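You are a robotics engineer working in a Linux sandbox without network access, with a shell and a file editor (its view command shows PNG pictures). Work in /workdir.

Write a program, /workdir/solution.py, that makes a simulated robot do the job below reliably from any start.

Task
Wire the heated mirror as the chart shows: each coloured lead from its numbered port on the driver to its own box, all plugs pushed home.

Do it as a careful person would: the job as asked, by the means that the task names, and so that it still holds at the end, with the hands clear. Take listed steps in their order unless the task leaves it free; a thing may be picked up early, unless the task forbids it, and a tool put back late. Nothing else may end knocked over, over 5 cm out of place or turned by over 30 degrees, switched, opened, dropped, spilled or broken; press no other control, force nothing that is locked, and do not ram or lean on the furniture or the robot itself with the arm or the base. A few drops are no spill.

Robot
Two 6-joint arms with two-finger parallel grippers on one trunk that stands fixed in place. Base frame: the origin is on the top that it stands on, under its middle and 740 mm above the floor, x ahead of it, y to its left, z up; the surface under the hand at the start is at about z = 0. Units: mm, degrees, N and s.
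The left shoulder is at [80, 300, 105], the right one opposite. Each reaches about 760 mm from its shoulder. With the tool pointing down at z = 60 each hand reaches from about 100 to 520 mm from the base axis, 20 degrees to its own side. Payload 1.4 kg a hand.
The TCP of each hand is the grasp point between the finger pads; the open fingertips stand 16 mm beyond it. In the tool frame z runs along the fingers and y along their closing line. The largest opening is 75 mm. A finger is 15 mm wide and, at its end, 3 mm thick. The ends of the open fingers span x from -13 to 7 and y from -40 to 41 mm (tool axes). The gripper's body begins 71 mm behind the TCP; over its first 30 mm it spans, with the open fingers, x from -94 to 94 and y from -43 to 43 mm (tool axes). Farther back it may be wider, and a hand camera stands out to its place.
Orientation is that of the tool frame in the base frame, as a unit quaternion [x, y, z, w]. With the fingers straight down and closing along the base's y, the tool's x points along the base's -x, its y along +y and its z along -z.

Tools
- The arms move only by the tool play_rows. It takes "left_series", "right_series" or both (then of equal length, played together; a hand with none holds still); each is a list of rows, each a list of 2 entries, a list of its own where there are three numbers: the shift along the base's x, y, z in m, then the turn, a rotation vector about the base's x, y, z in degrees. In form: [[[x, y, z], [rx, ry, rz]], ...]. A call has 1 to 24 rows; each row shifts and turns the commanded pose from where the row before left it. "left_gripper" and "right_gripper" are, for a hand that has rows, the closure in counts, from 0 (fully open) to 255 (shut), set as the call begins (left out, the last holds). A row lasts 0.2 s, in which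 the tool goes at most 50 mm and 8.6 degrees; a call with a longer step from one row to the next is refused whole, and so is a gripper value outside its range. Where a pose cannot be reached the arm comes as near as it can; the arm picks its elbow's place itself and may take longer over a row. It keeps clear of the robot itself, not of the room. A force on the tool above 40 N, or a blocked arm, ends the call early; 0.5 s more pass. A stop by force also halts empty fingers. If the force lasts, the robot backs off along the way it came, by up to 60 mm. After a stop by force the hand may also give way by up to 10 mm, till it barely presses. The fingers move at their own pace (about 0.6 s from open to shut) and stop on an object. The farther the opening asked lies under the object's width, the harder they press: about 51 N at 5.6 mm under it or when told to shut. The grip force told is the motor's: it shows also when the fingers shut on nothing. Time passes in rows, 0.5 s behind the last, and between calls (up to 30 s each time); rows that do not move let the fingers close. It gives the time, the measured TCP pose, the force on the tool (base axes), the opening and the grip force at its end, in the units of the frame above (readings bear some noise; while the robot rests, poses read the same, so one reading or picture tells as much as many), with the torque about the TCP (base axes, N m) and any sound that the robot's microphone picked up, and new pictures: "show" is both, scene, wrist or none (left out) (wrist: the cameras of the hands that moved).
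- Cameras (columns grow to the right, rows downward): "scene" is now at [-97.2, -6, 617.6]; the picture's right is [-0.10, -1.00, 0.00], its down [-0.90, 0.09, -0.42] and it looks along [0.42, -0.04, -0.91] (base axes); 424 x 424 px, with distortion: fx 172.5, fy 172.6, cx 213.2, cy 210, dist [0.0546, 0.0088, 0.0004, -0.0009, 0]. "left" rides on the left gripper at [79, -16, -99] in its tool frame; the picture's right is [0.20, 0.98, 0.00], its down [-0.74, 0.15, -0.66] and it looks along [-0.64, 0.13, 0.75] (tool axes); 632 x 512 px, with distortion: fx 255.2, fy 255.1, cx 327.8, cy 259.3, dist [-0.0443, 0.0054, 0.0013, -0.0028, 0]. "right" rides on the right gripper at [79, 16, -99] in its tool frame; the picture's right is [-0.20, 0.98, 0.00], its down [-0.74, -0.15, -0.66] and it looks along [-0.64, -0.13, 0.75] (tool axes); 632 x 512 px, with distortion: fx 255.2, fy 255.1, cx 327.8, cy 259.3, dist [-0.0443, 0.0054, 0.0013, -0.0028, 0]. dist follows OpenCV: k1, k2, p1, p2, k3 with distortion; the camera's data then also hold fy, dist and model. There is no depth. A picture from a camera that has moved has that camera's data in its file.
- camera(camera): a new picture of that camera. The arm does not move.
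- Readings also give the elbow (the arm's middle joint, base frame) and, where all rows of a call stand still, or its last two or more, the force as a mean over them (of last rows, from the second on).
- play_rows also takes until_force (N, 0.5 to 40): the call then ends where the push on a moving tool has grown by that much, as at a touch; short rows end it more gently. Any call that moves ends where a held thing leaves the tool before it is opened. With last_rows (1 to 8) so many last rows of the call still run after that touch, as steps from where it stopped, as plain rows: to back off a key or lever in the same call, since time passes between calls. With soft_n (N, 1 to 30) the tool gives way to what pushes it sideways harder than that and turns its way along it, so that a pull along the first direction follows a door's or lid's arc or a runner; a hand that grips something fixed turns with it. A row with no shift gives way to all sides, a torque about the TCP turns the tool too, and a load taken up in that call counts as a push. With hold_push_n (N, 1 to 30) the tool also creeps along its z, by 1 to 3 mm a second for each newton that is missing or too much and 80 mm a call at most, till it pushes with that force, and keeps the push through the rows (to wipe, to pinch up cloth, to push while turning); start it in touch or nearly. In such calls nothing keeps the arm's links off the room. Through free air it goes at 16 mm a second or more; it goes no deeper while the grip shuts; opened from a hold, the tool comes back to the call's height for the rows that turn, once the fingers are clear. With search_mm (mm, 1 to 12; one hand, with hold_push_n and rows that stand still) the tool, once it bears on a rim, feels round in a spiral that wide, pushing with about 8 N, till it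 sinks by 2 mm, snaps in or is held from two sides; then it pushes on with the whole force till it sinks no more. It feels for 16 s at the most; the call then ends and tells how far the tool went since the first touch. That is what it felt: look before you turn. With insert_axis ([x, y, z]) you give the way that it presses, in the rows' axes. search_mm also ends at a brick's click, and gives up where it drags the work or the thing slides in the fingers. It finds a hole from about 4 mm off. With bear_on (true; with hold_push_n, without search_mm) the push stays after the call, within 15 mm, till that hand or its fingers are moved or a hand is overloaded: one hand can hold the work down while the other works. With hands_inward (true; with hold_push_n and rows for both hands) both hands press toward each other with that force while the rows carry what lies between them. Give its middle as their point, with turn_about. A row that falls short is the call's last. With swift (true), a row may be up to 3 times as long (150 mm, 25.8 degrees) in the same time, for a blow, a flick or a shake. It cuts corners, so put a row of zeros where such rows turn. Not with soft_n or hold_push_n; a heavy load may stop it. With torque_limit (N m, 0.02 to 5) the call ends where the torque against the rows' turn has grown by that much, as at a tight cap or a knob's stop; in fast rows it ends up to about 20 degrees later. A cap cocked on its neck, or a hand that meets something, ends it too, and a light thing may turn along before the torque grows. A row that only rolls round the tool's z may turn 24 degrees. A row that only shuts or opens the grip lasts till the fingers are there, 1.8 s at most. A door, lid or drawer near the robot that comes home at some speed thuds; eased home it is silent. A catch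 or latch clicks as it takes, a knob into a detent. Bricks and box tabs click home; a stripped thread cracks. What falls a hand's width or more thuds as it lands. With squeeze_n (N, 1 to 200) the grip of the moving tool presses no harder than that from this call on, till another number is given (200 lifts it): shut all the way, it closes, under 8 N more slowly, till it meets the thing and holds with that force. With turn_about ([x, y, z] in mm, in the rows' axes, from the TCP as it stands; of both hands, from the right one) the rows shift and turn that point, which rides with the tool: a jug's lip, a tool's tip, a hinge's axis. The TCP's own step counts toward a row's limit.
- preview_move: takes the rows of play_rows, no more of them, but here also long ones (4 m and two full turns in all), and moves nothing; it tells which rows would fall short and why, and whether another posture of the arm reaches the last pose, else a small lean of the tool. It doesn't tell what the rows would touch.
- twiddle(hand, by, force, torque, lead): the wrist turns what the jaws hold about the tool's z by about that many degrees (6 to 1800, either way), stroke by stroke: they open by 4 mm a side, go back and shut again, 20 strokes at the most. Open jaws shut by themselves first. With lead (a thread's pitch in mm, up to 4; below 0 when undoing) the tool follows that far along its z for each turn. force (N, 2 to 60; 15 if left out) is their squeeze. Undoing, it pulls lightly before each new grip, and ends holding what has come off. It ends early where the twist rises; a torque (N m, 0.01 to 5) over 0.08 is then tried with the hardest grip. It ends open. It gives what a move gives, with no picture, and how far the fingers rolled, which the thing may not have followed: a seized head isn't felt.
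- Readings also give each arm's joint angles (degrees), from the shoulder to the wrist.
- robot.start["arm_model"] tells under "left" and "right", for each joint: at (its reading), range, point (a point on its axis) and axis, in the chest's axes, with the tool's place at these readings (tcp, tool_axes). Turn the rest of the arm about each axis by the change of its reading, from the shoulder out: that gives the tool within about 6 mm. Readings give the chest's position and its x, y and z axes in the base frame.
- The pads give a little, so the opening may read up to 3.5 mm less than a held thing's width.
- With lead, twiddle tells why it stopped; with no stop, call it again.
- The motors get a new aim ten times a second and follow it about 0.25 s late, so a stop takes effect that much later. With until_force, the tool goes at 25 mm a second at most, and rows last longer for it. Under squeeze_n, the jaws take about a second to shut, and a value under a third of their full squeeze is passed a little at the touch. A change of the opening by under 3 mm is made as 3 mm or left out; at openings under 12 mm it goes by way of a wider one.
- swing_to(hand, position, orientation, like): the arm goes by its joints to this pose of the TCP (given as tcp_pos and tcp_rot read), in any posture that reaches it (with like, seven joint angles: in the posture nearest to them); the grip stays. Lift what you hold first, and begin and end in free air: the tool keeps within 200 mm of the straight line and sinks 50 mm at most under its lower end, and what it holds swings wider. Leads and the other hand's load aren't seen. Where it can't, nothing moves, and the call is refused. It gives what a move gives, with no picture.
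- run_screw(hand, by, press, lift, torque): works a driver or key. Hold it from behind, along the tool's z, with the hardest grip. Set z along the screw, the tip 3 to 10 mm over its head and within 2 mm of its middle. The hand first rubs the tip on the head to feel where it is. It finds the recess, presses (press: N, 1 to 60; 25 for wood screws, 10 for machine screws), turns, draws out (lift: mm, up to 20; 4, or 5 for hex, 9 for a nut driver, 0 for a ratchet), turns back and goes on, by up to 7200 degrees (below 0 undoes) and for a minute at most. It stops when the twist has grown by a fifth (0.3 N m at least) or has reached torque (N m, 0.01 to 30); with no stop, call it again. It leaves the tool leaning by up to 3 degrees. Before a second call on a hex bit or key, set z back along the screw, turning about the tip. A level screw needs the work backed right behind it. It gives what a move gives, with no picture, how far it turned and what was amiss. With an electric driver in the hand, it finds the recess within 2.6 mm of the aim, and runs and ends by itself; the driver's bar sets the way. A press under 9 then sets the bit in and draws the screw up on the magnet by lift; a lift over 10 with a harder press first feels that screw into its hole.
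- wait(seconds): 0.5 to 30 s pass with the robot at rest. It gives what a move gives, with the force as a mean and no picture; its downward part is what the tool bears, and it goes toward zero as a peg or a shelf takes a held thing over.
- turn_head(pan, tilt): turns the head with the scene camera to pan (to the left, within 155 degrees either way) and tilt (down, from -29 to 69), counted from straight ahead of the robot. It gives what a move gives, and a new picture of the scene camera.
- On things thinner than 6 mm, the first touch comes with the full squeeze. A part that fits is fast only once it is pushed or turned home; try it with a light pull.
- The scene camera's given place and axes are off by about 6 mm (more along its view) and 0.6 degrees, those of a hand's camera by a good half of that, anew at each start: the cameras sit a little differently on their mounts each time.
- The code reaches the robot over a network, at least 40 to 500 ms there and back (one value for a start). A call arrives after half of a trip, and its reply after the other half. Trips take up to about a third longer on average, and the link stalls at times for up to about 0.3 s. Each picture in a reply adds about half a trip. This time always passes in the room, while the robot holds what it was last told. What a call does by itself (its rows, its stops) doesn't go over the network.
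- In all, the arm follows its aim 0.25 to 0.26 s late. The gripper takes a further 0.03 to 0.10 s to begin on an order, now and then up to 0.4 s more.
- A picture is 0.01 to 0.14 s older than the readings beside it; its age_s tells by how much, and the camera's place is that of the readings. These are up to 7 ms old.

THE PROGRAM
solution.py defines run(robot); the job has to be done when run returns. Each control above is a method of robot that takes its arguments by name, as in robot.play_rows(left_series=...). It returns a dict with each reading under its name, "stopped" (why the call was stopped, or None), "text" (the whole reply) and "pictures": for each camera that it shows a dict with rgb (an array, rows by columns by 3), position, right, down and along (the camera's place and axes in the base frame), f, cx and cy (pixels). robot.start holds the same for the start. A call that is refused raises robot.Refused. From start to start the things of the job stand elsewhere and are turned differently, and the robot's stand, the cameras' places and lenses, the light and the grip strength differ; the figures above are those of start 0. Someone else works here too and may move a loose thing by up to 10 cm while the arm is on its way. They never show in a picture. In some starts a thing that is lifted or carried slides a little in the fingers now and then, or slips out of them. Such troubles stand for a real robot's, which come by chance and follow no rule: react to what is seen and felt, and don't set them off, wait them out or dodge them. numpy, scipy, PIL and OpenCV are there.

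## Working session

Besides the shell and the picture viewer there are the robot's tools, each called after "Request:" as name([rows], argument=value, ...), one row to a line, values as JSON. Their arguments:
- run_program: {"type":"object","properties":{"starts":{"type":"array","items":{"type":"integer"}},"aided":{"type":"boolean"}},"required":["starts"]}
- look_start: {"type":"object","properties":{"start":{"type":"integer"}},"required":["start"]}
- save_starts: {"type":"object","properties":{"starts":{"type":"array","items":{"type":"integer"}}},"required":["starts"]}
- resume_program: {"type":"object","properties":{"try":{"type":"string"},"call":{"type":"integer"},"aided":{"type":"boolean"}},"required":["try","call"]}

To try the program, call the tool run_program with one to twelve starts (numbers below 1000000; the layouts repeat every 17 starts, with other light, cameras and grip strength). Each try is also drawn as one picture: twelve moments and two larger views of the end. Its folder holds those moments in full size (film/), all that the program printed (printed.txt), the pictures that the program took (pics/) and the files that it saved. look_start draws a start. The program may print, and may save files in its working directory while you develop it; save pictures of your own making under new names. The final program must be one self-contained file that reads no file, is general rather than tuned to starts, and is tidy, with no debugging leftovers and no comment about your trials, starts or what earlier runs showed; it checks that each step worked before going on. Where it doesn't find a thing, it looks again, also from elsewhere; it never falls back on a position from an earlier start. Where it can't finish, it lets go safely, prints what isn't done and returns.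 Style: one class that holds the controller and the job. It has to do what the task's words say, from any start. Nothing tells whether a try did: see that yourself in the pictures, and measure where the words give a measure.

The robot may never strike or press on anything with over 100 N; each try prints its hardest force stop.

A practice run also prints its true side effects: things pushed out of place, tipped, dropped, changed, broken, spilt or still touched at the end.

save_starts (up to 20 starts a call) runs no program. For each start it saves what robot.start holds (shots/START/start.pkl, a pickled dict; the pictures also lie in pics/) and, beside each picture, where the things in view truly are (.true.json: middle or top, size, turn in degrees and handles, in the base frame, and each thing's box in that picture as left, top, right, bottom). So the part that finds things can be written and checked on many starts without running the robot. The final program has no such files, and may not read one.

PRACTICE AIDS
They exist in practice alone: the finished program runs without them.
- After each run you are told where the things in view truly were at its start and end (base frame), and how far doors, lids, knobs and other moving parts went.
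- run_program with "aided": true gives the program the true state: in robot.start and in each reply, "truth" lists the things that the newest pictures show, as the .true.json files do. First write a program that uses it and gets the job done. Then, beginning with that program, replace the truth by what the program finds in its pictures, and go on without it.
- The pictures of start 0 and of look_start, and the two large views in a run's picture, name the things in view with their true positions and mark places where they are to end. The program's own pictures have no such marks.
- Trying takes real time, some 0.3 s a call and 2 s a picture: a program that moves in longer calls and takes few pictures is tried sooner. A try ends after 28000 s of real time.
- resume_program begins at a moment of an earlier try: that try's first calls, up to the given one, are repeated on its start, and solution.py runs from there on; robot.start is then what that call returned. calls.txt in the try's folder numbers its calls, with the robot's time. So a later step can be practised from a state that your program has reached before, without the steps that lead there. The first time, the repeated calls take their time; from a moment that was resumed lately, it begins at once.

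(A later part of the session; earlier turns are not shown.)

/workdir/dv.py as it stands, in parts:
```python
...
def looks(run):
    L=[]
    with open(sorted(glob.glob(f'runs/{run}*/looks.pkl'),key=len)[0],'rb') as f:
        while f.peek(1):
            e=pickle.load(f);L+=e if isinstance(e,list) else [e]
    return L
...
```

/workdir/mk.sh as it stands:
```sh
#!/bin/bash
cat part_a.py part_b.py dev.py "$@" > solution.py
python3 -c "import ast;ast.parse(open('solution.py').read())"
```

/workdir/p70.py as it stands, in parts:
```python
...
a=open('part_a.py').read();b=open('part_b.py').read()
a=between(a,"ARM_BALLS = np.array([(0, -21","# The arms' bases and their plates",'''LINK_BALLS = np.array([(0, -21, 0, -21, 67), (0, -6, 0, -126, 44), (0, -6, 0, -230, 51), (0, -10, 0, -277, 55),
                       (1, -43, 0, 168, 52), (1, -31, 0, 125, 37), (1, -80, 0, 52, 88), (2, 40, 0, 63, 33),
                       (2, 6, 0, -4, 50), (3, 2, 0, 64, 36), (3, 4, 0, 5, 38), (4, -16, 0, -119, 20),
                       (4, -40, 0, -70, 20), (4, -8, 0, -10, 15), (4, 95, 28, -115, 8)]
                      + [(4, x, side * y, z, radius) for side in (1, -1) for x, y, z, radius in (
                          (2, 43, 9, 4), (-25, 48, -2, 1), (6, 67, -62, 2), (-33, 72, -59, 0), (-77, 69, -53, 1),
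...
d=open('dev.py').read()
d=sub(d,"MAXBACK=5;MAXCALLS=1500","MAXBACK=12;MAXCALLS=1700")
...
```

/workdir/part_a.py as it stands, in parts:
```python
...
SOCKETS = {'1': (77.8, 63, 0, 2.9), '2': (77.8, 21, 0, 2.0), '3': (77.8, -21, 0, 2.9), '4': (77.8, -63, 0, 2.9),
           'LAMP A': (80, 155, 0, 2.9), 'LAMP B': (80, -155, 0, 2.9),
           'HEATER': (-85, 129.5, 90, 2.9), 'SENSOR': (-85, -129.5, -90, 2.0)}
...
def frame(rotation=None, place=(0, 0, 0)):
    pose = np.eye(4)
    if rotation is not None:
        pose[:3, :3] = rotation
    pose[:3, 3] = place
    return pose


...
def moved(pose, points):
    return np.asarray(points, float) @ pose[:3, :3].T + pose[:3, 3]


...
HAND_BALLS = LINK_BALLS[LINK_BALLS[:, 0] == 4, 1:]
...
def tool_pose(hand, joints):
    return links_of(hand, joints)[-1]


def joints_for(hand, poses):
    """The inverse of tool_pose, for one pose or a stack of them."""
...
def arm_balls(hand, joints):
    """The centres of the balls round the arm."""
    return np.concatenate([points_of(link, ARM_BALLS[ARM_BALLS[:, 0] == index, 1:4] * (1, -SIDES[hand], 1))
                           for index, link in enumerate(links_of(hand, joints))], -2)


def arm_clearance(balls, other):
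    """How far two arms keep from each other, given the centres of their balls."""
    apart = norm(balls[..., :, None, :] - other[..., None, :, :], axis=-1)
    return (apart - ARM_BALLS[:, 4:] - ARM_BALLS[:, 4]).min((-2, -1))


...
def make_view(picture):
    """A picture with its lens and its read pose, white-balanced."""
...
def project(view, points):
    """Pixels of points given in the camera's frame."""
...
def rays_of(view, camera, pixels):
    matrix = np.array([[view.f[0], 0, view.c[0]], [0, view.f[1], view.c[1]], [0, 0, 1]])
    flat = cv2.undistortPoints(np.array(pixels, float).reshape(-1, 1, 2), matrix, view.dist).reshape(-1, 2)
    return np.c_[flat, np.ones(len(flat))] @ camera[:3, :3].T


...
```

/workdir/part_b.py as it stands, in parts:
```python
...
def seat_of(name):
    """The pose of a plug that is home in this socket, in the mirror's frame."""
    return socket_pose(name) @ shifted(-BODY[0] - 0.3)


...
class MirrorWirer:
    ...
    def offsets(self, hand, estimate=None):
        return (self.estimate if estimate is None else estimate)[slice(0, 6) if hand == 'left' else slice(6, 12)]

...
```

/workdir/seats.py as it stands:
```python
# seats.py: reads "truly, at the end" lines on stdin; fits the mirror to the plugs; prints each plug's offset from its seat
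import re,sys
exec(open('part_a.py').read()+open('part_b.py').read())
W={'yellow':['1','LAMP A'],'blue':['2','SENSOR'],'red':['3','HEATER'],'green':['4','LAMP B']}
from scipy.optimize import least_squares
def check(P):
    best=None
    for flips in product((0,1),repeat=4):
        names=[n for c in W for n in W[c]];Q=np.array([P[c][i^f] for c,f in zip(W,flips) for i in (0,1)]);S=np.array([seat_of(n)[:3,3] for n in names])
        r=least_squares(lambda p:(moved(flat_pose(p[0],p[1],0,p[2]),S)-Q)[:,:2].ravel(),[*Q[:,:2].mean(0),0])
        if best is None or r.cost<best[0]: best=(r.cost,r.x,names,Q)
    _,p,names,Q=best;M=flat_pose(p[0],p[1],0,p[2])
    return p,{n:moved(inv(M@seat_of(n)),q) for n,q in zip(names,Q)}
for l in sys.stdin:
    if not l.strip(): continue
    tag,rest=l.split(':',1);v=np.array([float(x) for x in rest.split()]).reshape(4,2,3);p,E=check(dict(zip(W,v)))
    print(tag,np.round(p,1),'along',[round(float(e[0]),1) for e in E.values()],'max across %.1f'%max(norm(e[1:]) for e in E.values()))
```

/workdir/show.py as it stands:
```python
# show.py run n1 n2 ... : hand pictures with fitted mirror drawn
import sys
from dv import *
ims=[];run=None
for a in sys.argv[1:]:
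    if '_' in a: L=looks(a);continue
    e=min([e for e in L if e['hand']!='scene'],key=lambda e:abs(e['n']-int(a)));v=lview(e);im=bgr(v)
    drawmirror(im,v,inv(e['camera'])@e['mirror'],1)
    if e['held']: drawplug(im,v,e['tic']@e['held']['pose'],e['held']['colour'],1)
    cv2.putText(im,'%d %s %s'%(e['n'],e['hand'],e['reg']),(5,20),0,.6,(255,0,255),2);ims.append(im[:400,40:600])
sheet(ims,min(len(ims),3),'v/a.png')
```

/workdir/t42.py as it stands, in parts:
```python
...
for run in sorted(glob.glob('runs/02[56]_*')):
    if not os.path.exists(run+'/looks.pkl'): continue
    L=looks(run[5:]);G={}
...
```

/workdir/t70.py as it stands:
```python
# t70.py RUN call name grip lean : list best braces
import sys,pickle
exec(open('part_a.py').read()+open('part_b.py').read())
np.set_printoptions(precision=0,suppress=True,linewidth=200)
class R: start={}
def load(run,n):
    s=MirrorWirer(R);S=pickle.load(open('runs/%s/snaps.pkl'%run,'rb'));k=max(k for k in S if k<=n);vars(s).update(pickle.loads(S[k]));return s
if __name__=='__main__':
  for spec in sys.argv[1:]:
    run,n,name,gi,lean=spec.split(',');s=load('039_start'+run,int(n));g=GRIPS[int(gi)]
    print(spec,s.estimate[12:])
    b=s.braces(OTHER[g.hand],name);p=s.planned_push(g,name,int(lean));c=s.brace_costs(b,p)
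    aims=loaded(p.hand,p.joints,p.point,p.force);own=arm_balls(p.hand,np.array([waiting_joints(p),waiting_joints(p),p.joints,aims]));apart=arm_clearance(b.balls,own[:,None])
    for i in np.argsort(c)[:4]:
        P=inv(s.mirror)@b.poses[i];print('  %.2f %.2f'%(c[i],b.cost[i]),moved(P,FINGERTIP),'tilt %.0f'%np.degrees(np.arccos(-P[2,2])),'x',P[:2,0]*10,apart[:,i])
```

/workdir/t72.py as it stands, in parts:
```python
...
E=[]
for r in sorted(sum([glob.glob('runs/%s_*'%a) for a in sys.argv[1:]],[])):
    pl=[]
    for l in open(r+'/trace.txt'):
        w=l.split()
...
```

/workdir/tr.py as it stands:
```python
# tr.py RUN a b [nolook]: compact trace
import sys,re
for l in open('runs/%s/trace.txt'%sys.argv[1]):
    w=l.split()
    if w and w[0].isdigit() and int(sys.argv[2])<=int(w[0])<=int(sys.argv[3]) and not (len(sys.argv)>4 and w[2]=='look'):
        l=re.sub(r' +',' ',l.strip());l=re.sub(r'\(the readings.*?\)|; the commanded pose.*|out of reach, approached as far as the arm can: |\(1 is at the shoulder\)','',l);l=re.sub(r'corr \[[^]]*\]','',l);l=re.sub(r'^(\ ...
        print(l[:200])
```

```bash
cd /workdir && cat > t74.py <<'E'
# true seat offsets at the end of complete runs, against what the inspection read
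import sys,glob,pickle,re,os
src=open('seats.py').read();exec(src[:src.index('for l in sys.stdin')])
def stream(p):
    with open(p,'rb') as f:
        while True:
            try: yield pickle.load(f)
            except EOFError: return
for r in sorted(sum([glob.glob('runs/%s_*'%a) for a in sys.argv[1:]],[])):
    tr=open(r+'/trace.txt').read()
    if 'END 8' not in tr or 'INSPECT' not in tr: continue
    n0=int(re.findall(r'(\d+) +\d+ INSPECT',tr)[-1]);P={}
    for e in stream(r+'/looks.pkl'):
        if e['n']>=n0 and 'truth' in e:
            for n in SOCKETS:
                c=[k for k in W if n in W[k]][0]
                for t in e['truth']:
                    if t['name']==c+' plug' and norm(np.array(t['centre'])-(e['mirror']@seat_of(n))[:3,3])<25: P[n]=t['centre']
    if len(P)<8: print(r,'only',len(P));continue
    p,E=check({c:[P[n] for n in W[c]] for c in W})
    read={m[0]:m[1] for m in re.findall(r'depth \w+ (.+?) (-?[\d.]+|None)\n',tr[tr.rindex('INSPECT'):])}
    print(r[5:],' '.join('%5.1f/%-4s'%(-(E[n][0]-(2 if n in W['blue'] else 0)),read.get(n,'?')) for n in E))
E
python3 t74.py 040 039 032
```

```text
032_start19  -0.7/-0.3   0.2/-0.7   0.7/0.3   -0.4/0.7    0.1/-0.2  -0.6/-0.3  -0.5/-0.6   2.0/1.9 
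032_start21  -0.2/-1.1   0.5/0.0   -0.0/-0.9  -0.5/-0.8   0.1/-0.9  -1.2/-0.6   0.3/-1.2   1.0/-0.9
032_start23   0.2/-0.3   0.3/-0.7  -0.0/-0.6   0.2/0.4    0.1/-0.1  -1.0/-0.1   0.2/0.1    1.2/0.2 
032_start25  -0.5/-1.2   0.5/-0.4  -0.2/-0.6   0.2/0.0    0.1/-1.1  -0.5/-0.7   0.4/-0.6   0.8/-1.1
032_start26  -0.2/-0.9   0.6/-1.1  -0.1/-0.5   0.4/-0.5  -0.1/-0.4  -0.2/0.1   -0.0/-0.7   0.6/-0.9
032_start28   0.2/-0.8   0.1/-1.2   0.0/-0.6   0.3/-0.1  -0.1/-1.1  -0.5/-1.1  -0.2/-1.0   1.3/-1.0
032_start31   0.0/-1.1   0.7/-0.9  -0.4/-0.5  -0.4/-0.6   0.1/-1.3  -0.5/-1.1  -0.3/-0.9   1.5/-0.3
039_start18  -0.4/-0.8   1.0/0.2   -0.6/-0.4   0.1/-0.6   0.2/-0.7  -0.8/-0.2   0.1/-0.6   1.0/-1.0
039_start35  -0.2/-0.7   0.5/-0.7  -0.5/-0.8  -0.5/-0.3   0.2/-0.6  -1.1/0.1   -0.2/-0.3   1.5/-0.2
039_start37  -0.4/-0.6   0.7/-0.8  -0.4/-0.6   0.4/-0.6   0.3/-0.7  -0.1/-0.1   0.1/-1.0   1.4/-0.0
039_start39  -0.1/-0.1   1.1/-0.1  -0.5/-0.7  -0.1/-0.3   0.2/-0.7  -1.3/-0.7  -0.0/-0.8   0.9/-0.8
039_start40   0.1/-0.0   0.2/-0.8   0.2/-0.3  -0.5/0.4    0.4/0.6    0.6/2.8    0.5/-0.3   1.7/-0.1
runs/039_start41 only 5
039_start44   0.1/-0.8   0.6/-0.1   0.0/-0.8   2.1/2.7   -0.0/-0.6   0.2/1.3   -0.0/-0.5   0.9/-0.1
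039_start45   0.3/-0.9   0.3/-1.3   0.2/-0.6  -0.4/0.3    0.0/-1.1  -0.6/-0.9  -0.1/-0.8   1.3/-1.0
039_start49  -0.4/-0.8   0.5/-1.2  -0.7/-0.9  -0.1/0.3   -0.1/-0.7  -0.5/0.1    0.5/-0.7   1.1/-0.4
040_start39   0.0/-0.4   0.3/0.2    0.0/-0.9  -0.2/0.1    0.2/-0.5  -0.6/-0.8   0.3/-0.7   1.2/-0.4
runs/040_start41 only 7
040_start42  -0.6/-0.6   0.0/-0.9  -0.7/-0.7  -0.5/-0.5   3.2/2.8   -1.2/-0.8   1.2/0.4   -0.1/-1.2
040_start45   0.1/-0.8   0.0/-1.4   0.0/-0.5  -0.3/-0.4  -0.1/-1.0  -0.8/-1.0  -0.2/-0.7   1.3/-1.1
040_start51  -0.3/-0.4   0.6/-0.9  -0.5/-0.5   0.4/0.4    0.6/-0.1  -0.4/0.1    0.3/0.1    0.9/0.4 
040_start53  -0.2/-0.9   0.1/-0.4   0.5/-0.6  -0.4/0.4    0.2/-0.4  -0.9/-0.4   0.9/-0.4   0.9/0.1 
040_start55  -0.1/-0.6  -0.4/-0.6   1.1/0.3   -0.5/-0.9   0.3/-0.9  -1.2/-0.6   0.4/-0.3   0.2/-1.0
040_start60   0.1/-0.7   0.4/-0.8  -0.2/-0.6  -0.1/-0.8   1.4/0.7   -0.9/0.1    0.1/-0.4   0.3/-1.0
040_start63  -0.1/-0.9   0.3/-0.1  -0.2/-0.3   0.3/-0.0  -0.3/-0.6  -0.5/0.1    0.7/-0.3   0.7/-1.2
040_start64  -0.0/0.0    0.0/-0.8   0.2/-0.5  -0.8/1.1    0.4/-0.7  -1.1/-0.4   0.6/-0.3   1.0/-0.3
040_start65  -0.5/-0.5  -0.1/-0.4  -0.9/-0.7  -0.1/-1.1   1.6/0.3    0.1/0.8    0.1/-0.7   1.2/-0.8
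040_start67   0.1/-0.1  -0.2/-1.1   0.3/-0.6   0.2/-0.8   0.6/-0.4  -0.8/-0.6  -0.2/-1.1   0.5/-0.7
```

```bash
cd /workdir && sed -n '374,386p' runs/040_start41/calls.txt; grep -E "^(30[0-9]|31[0-9]) " runs/040_start41/trace.txt | grep -E "endings|plan" | cut -c1-200; sed -i "s/'039_start'+run/sys.argv[1]+'_start'+run/; s/for spec in sys.argv\[1:\]/for spec in sys.argv[2:]/" t70.py; python3 t70.py 040 "41,376,LAMP A,7,30"; python3 tr.py 040_start41 376 400 | cut -c1-170; python3 show.py 040_start41 376 386 040_start67 316 324 340 391
```

```text
374 646.5 s camera
375 647.8 s play_rows
376 648.0 s camera
377 648.7 s preview_move
378 654.3 s play_rows
379 657.0 s play_rows
380 662.6 s play_rows
381 665.4 s play_rows
382 667.0 s play_rows
383 668.4 s play_rows
384 673.5 s play_rows
385 679.0 s play_rows
386 680.9 s play_rows
41,376,LAMP A,7,30 [ 339. -141.  -10.]
  1.17 0.40 [-110.  120.   12.] tilt 15 x [7. 7.] [ 14.  17.  19. 188.]
  2.42 1.02 [-110.   80.   12.] tilt 15 x [8. 6.] [ 35.   8.  20. 157.]
  2.42 0.56 [-110.   40.   12.] tilt 30 x [-9.  1.] [  4.  18.   9. 157.]
  2.76 0.52 [-30.  40.  12.] tilt 30 x [7. 7.] [  2.   7.   1. 130.]
376 look r 81 0.86  F [-2.7, -1.8, -0.2] gap 12.0
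376 at [-27.4 -0.5 -2.7 29.4 0.1 -0.2] true [-29.1 -0. -3. ] 89 held [-1. -0.2 0.9 -2.5]
379 SETBACK the left hand did not arrive
384 ADVANCE yellow LAMP A
387 look r 116 0.83  F [8.7, 5.8, 4.0] gap 28.1
387 seek yellow calls 3 [ 34.9 159.1 19.4 4.9 16.7] [(384, 1, 19, 92.0, 90)]
387 plan yellow LAMP A from [ 34.9 159.1 16.7] [0.7 inf inf inf inf 1.6 inf 2.1 inf inf inf inf inf inf] 0 END lean 0
391 look l 74 0.82  F [7.0, -7.4, 4.0] gap 28.1
391 plug [402.3 10.9 19. 0. 2.5 4.5] [(384, 1, 19, 92.0, 90)]
391 plan yellow LAMP A from [ 35.6 159.7 14.5] [1.4 inf inf inf inf 1.6 inf 2.1 inf inf inf inf 2.5 inf] 0 END lean 0
393 look l 60 0.79  F [7.3, -8.5, 1.4] gap 28.1
393 plug [401.9 10.5 18.9 0. -1.3 4.5] [(384, 1, 19, 92.0, 90)]
395 look l 58 0.80  F [3.3, -3.0, 1.2] gap 28.1
396 took left 0 gap 12.0 calls 3 [-3. 0. -3.4]
396 slacken gap 12.0 [ 34.9 159.2 18.7 -0.3 0.6 14.3]
396 INSERT yellow left 0 LAMP A lean 0 mirror [ 339.5 -140.1 -10. ] [(318, -148, 27, -102.0, 0)]
```

View /workdir/v/a.png

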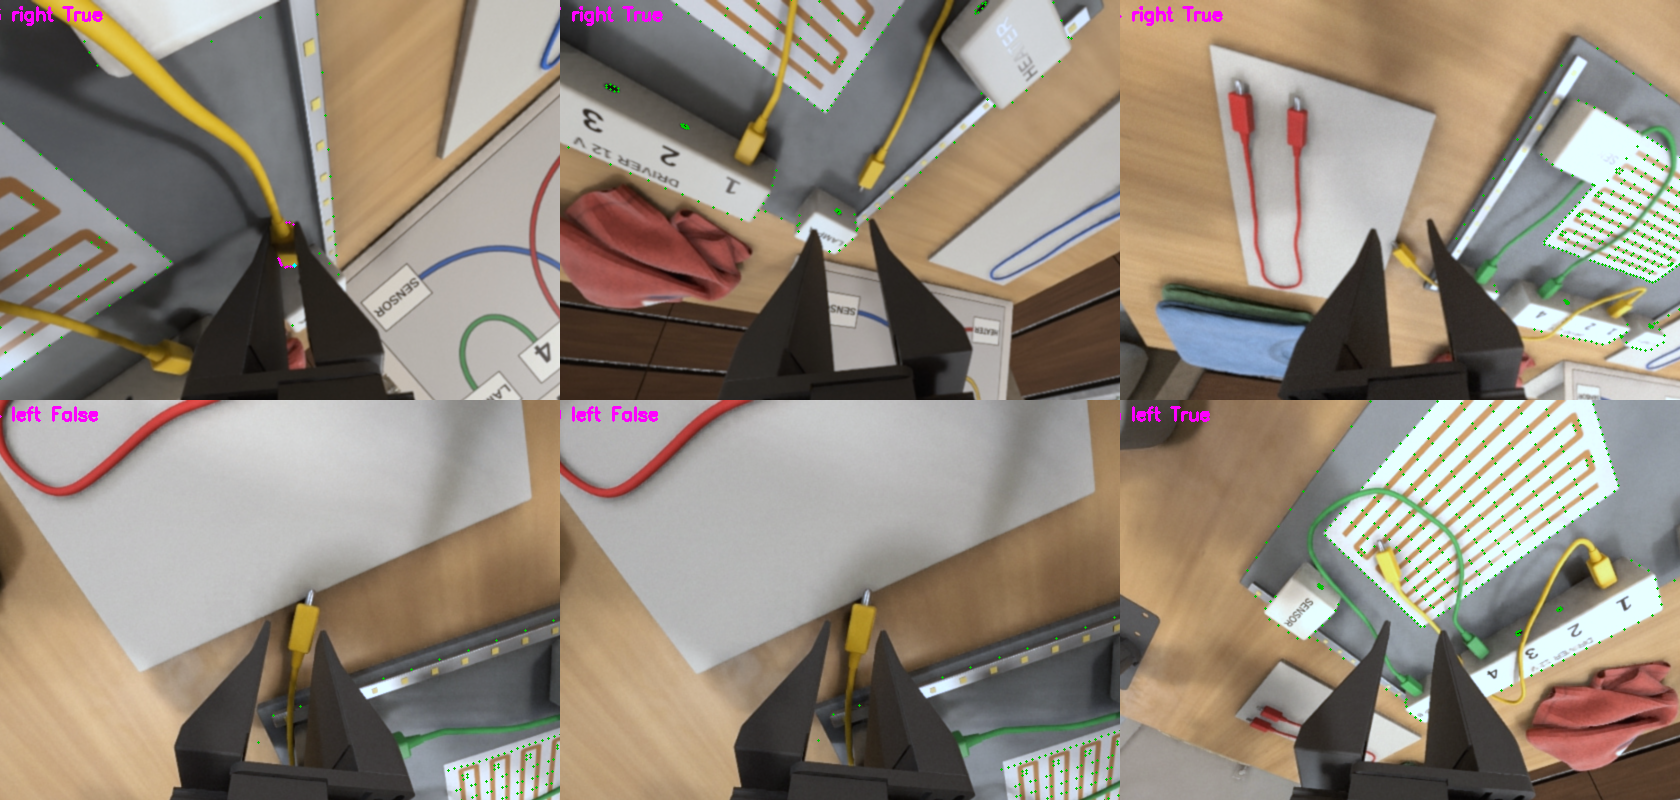

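```bash
cd /workdir && cat > solution.py <<'E'
import numpy as np
def run(robot):
    print(robot.start['text'])
    robot.turn_head(pan=0, tilt=60)
    robot.camera(camera='left'); robot.camera(camera='right')
    print(robot.wait(seconds=1)['text'])
E
```

```text
(no output)
```

Request:
resume_program(try="040_start41", call=379, aided=true)

```text
start 41: the program ran to its end; ended at 661 s after 4 calls; force stops 0; side effects: lm mirror is still touched; lm yellow b is still touched; picture: runs/041_start41/film.png
truly, at the start (base frame, mm): yellow lead middle [371.0, -537.0, 11.0]; yellow plug middle [248.0, -532.0, 15.0], turned -102.0 degrees; blue lead middle [383.0, 280.0, 11.0]; blue plug middle [260.0, 304.0, 15.0], turned -91.0 degrees; blue plug middle [259.0, 262.0, 15.0], turned -91.0 degrees; red lead middle [353.0, -619.0, 11.0]; red plug middle [239.0, -573.0, 15.0], turned -102.0 degrees; red plug middle [230.0, -614.0, 15.0], turned -102.0 degrees; green lead middle [381.0, 196.0, 11.0]; green plug middle [261.0, 219.0, 15.0], turned -91.0 degrees; green plug middle [260.0, 178.0, 15.0], turned -91.0 degrees; lead board middle [352.0, 239.0, 4.0], turned -91.0 degrees; heated mirror middle [318.0, -148.0, 27.0], turned -102.0 degrees; wiring chart middle [627.0, 197.0, 133.0], turned -87.0 degrees; small red t-shirt middle [612.0, -190.0, 22.0], its own corners (two of the hem, then the upper outer ends) [[561.0, -213.0, 3.0], [616.0, -184.0, 2.0], [644.0, -252.0, 1.0], [568.0, -75.0, 2.0]], the middle of its top edge [657.0, -155.0, 2.0], 22% lying open; cable board middle [332.0, -572.0, 4.0], turned -102.0 degrees
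truly, at the end (base frame, mm): yellow lead middle [269.0, -51.0, 41.0]; yellow plug middle [393.0, -99.0, 34.0], turned 78.0 degrees; yellow plug middle [375.0, -12.0, 22.0], turned 85.0 degrees; blue lead middle [383.0, 280.0, 11.0]; blue plug middle [260.0, 304.0, 15.0], turned -91.0 degrees; blue plug middle [259.0, 262.0, 15.0], turned -91.0 degrees; red lead middle [353.0, -619.0, 11.0]; red plug middle [239.0, -573.0, 15.0], turned -102.0 degrees; red plug middle [230.0, -614.0, 15.0], turned -102.0 degrees; green lead middle [244.0, -237.0, 37.0]; green plug middle [351.0, -312.0, 34.0], turned 78.0 degrees; green plug middle [367.0, -222.0, 34.0], turned 79.0 degrees; heated mirror middle [318.0, -148.0, 27.0], turned -102.0 degrees; lead board middle [352.0, 239.0, 4.0], turned -91.0 degrees; small red t-shirt middle [612.0, -190.0, 22.0], its own corners (two of the hem, then the upper outer ends) [[561.0, -213.0, 3.0], [616.0, -184.0, 2.0], [644.0, -252.0, 1.0], [568.0, -75.0, 2.0]], the middle of its top edge [657.0, -155.0, 2.0], 22% lying open; wiring chart middle [627.0, 197.0, 133.0], turned -87.0 degrees
time: 657.0
left_tcp_pos: [265.1, 3.1, 102.5]
left_tcp_rot: [0.956, 0.24, 0.111, 0.128]
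left_force: [5.5, -0.4, 9.9]
left_moment: [-0.13, 0.37, 0.03]
left_finger_gap: 0.0
left_gripper_force: 40.2
left_joint angles: [67.0, 4.7, 0.0, 109.3, 49.2, 100.2, -86.3]
left_elbow: [76.0, 261.9, 367.9]
right_tcp_pos: [372.4, -26.4, 20.6]
right_tcp_rot: [0.114, 0.969, 0.176, 0.133]
right_force: [-5.1, -4.8, 1.9]
right_moment: [0.45, -1.49, 0.68]
right_finger_gap: 12.0
right_gripper_force: 52.5
right_joint angles: [34.6, 19.8, 0.0, 108.8, 26.3, 85.0, 49.1]
right_elbow: [150.2, -238.0, 353.1]
left joints allow a turn about the tool's z of: [30.0, -80.0]
chest position: [-0.1, -0.0, 104.8]
chest axes: [[1.0, 0.0, 0.0001], [0.0, 1.0, 0.0], [-0.0001, 0.0, 1.0]]
head pan, tilt: [0.1, 58.0]
time: 660.8
left_tcp_pos: [265.0, 3.1, 102.4]
left_tcp_rot: [0.956, 0.239, 0.112, 0.129]
left_force: [4.7, 4.4, 9.6]
left_mean force: [4.68, 3.68, 9.31]
left_moment: [-0.19, 0.35, -0.05]
left_finger_gap: 0.0
left_gripper_force: 40.7
left_joint angles: [67.0, 4.6, 0.0, 109.4, 49.1, 100.3, -86.3]
left_elbow: [76.0, 261.9, 367.9]
right_tcp_pos: [372.4, -26.4, 20.7]
right_tcp_rot: [0.114, 0.969, 0.176, 0.133]
right_force: [-1.9, -4.4, 0.3]
right_mean force: [-2.88, -3.97, 0.96]
right_moment: [0.49, -1.14, 0.79]
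right_finger_gap: 12.0
right_gripper_force: 52.3
right_joint angles: [34.6, 19.8, 0.0, 108.8, 26.3, 85.0, 49.1]
right_elbow: [150.2, -238.0, 353.1]
chest position: [-0.1, -0.0, 104.8]
chest axes: [[1.0, 0.0, 0.0001], [0.0, 1.0, 0.0], [-0.0001, 0.0, 1.0]]
head pan, tilt: [0.1, 59.9]
```

```bash
cd /workdir && ./mk.sh && ls runs/041_start41/pics && python3 - <<'E'
import cv2,glob,numpy as np
fs=sorted(glob.glob('runs/041_start41/pics/*.png'))[-3:];print(fs)
ims=[cv2.imread(f) for f in fs]
ims=[cv2.resize(i,None,fx=800/i.shape[0],fy=800/i.shape[0]) if 'scene' in f else cv2.copyMakeBorder(i,0,800-i.shape[0],0,0,0) for f,i in zip(fs,ims)]
cv2.imwrite('v/a.png',np.hstack(ims))
E
```

```text
426_scene.json
426_scene.png
427_left.json
427_left.png
428_right.json
428_right.png
['runs/041_start41/pics/426_scene.png', 'runs/041_start41/pics/427_left.png', 'runs/041_start41/pics/428_right.png']
```

View /workdir/v/a.png

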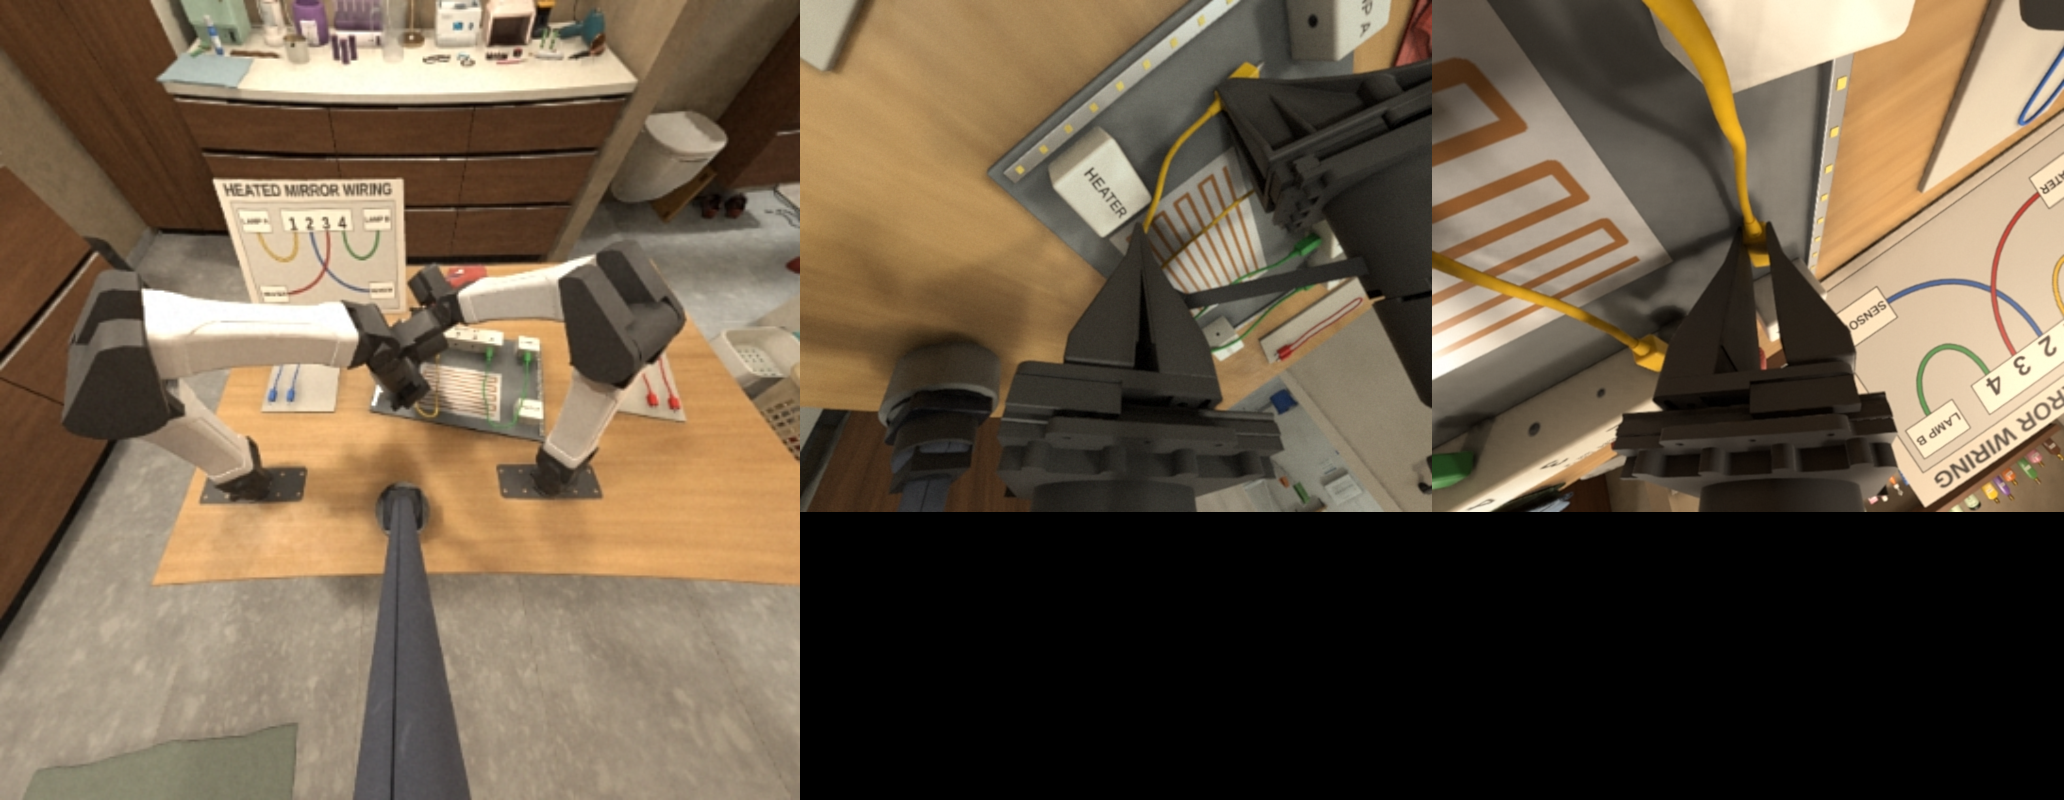

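```bash
cd /workdir && cat > t75.py <<'E'
import json,pickle
exec(open('part_a.py').read()+open('part_b.py').read())
np.set_printoptions(precision=0,suppress=True,linewidth=200)
def view(n):
    j=json.load(open('runs/041_start41/pics/%s.json'%n));j['rgb']=cv2.imread('runs/041_start41/pics/%s.png'%n)[...,::-1];return make_view(j),j
L=frame(Rotation.from_quat([0.956,0.239,0.112,0.129]).as_matrix(),[265,3.1,102.4]);R=frame(Rotation.from_quat([0.114,0.969,0.176,0.133]).as_matrix(),[372.4,-26.4,20.7])
class Rb: start={}
s=MirrorWirer(Rb);vars(s).update(pickle.loads(pickle.load(open('runs/040_start41/snaps.pkl','rb'))[352]))
Lt=tool_pose('left',joints_for('left',L)+s.offsets('left'));Rt=tool_pose('right',joints_for('right',R)+s.offsets('right'))
print('left in right frame',moved(inv(Rt)@Lt,[(0,0,16),(0,0,0),(-17,0,-42),(-94,0,-71),(94,0,-71)]))
print('read',moved(inv(R)@L,[(0,0,16),(0,0,0),(-17,0,-42)]))
print('clear',arm_clearance(arm_balls('left',joints_for('left',L)),arm_balls('right',joints_for('right',R))),arm_clearance(arm_balls('left',joints_for('left',Lt)),arm_balls('right',joints_for('right',Rt))))
v,j=view('427_left');cam=Lt@inv(s.tool_in_camera['left']);im=np.ascontiguousarray(j['rgb'][...,::-1]);im=cv2.resize(np.clip(255*(im/255.)**.55,0,255).astype(np.uint8),None,fx=2,fy=2)
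for b in HAND_BALLS:
    p=project(v,moved(inv(cam)@Rt,b[:3]))*2;cv2.circle(im,tuple(map(int,p)),4,(0,0,255),-1);cv2.putText(im,'%d,%d,%d'%tuple(b[:3]),tuple(map(int,p)),0,.45,(0,255,255))
for px in ((385,300),(470,284),(565,265)):
    r=rays_of(v,inv(Rt)@cam,[px])[0];r/=norm(r);print(px,[moved(inv(Rt),cam[:3,3])+r*d for d in (60,80,100,120,140,160)])
v,j=view('426_scene');sc=np.ascontiguousarray(j['rgb'][...,::-1]);sc=cv2.resize(np.clip(255*(sc[125:235,175:285]/255.)**.55,0,255).astype(np.uint8),(1024,1024),interpolation=cv2.INTER_CUBIC)
cv2.imwrite('v/a.png',np.hstack([im[:,300:],sc]))
E
python3 t75.py
```

```text
left in right frame [[  82.   30.  -75.]
 [  82.   39.  -88.]
 [  93.   52. -130.]
 [ 142.   20. -187.]
 [  21.  138. -106.]]
read [[  89.   31.  -83.]
 [  91.   39.  -97.]
 [ 107.   48. -138.]]
clear -17.991508748279465 -11.606244484687423
(385, 300) [array([  58.,   94., -123.]), array([  62.,   74., -122.]), array([  65.,   55., -120.]), array([  68.,   35., -118.]), array([  72.,   15., -116.]), array([  75.,   -4., -114.])]
(470, 284) [array([  40.,   93., -126.]), array([  38.,   73., -124.]), array([  35.,   54., -123.]), array([  33.,   34., -122.]), array([  30.,   14., -121.]), array([  28.,   -6., -120.])]
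(565, 265) [array([  25.,   97., -128.]), array([  18.,   79., -127.]), array([  10.,   60., -127.]), array([   2.,   42., -127.]), array([  -5.,   23., -126.]), array([ -13.,    5., -126.])]
```

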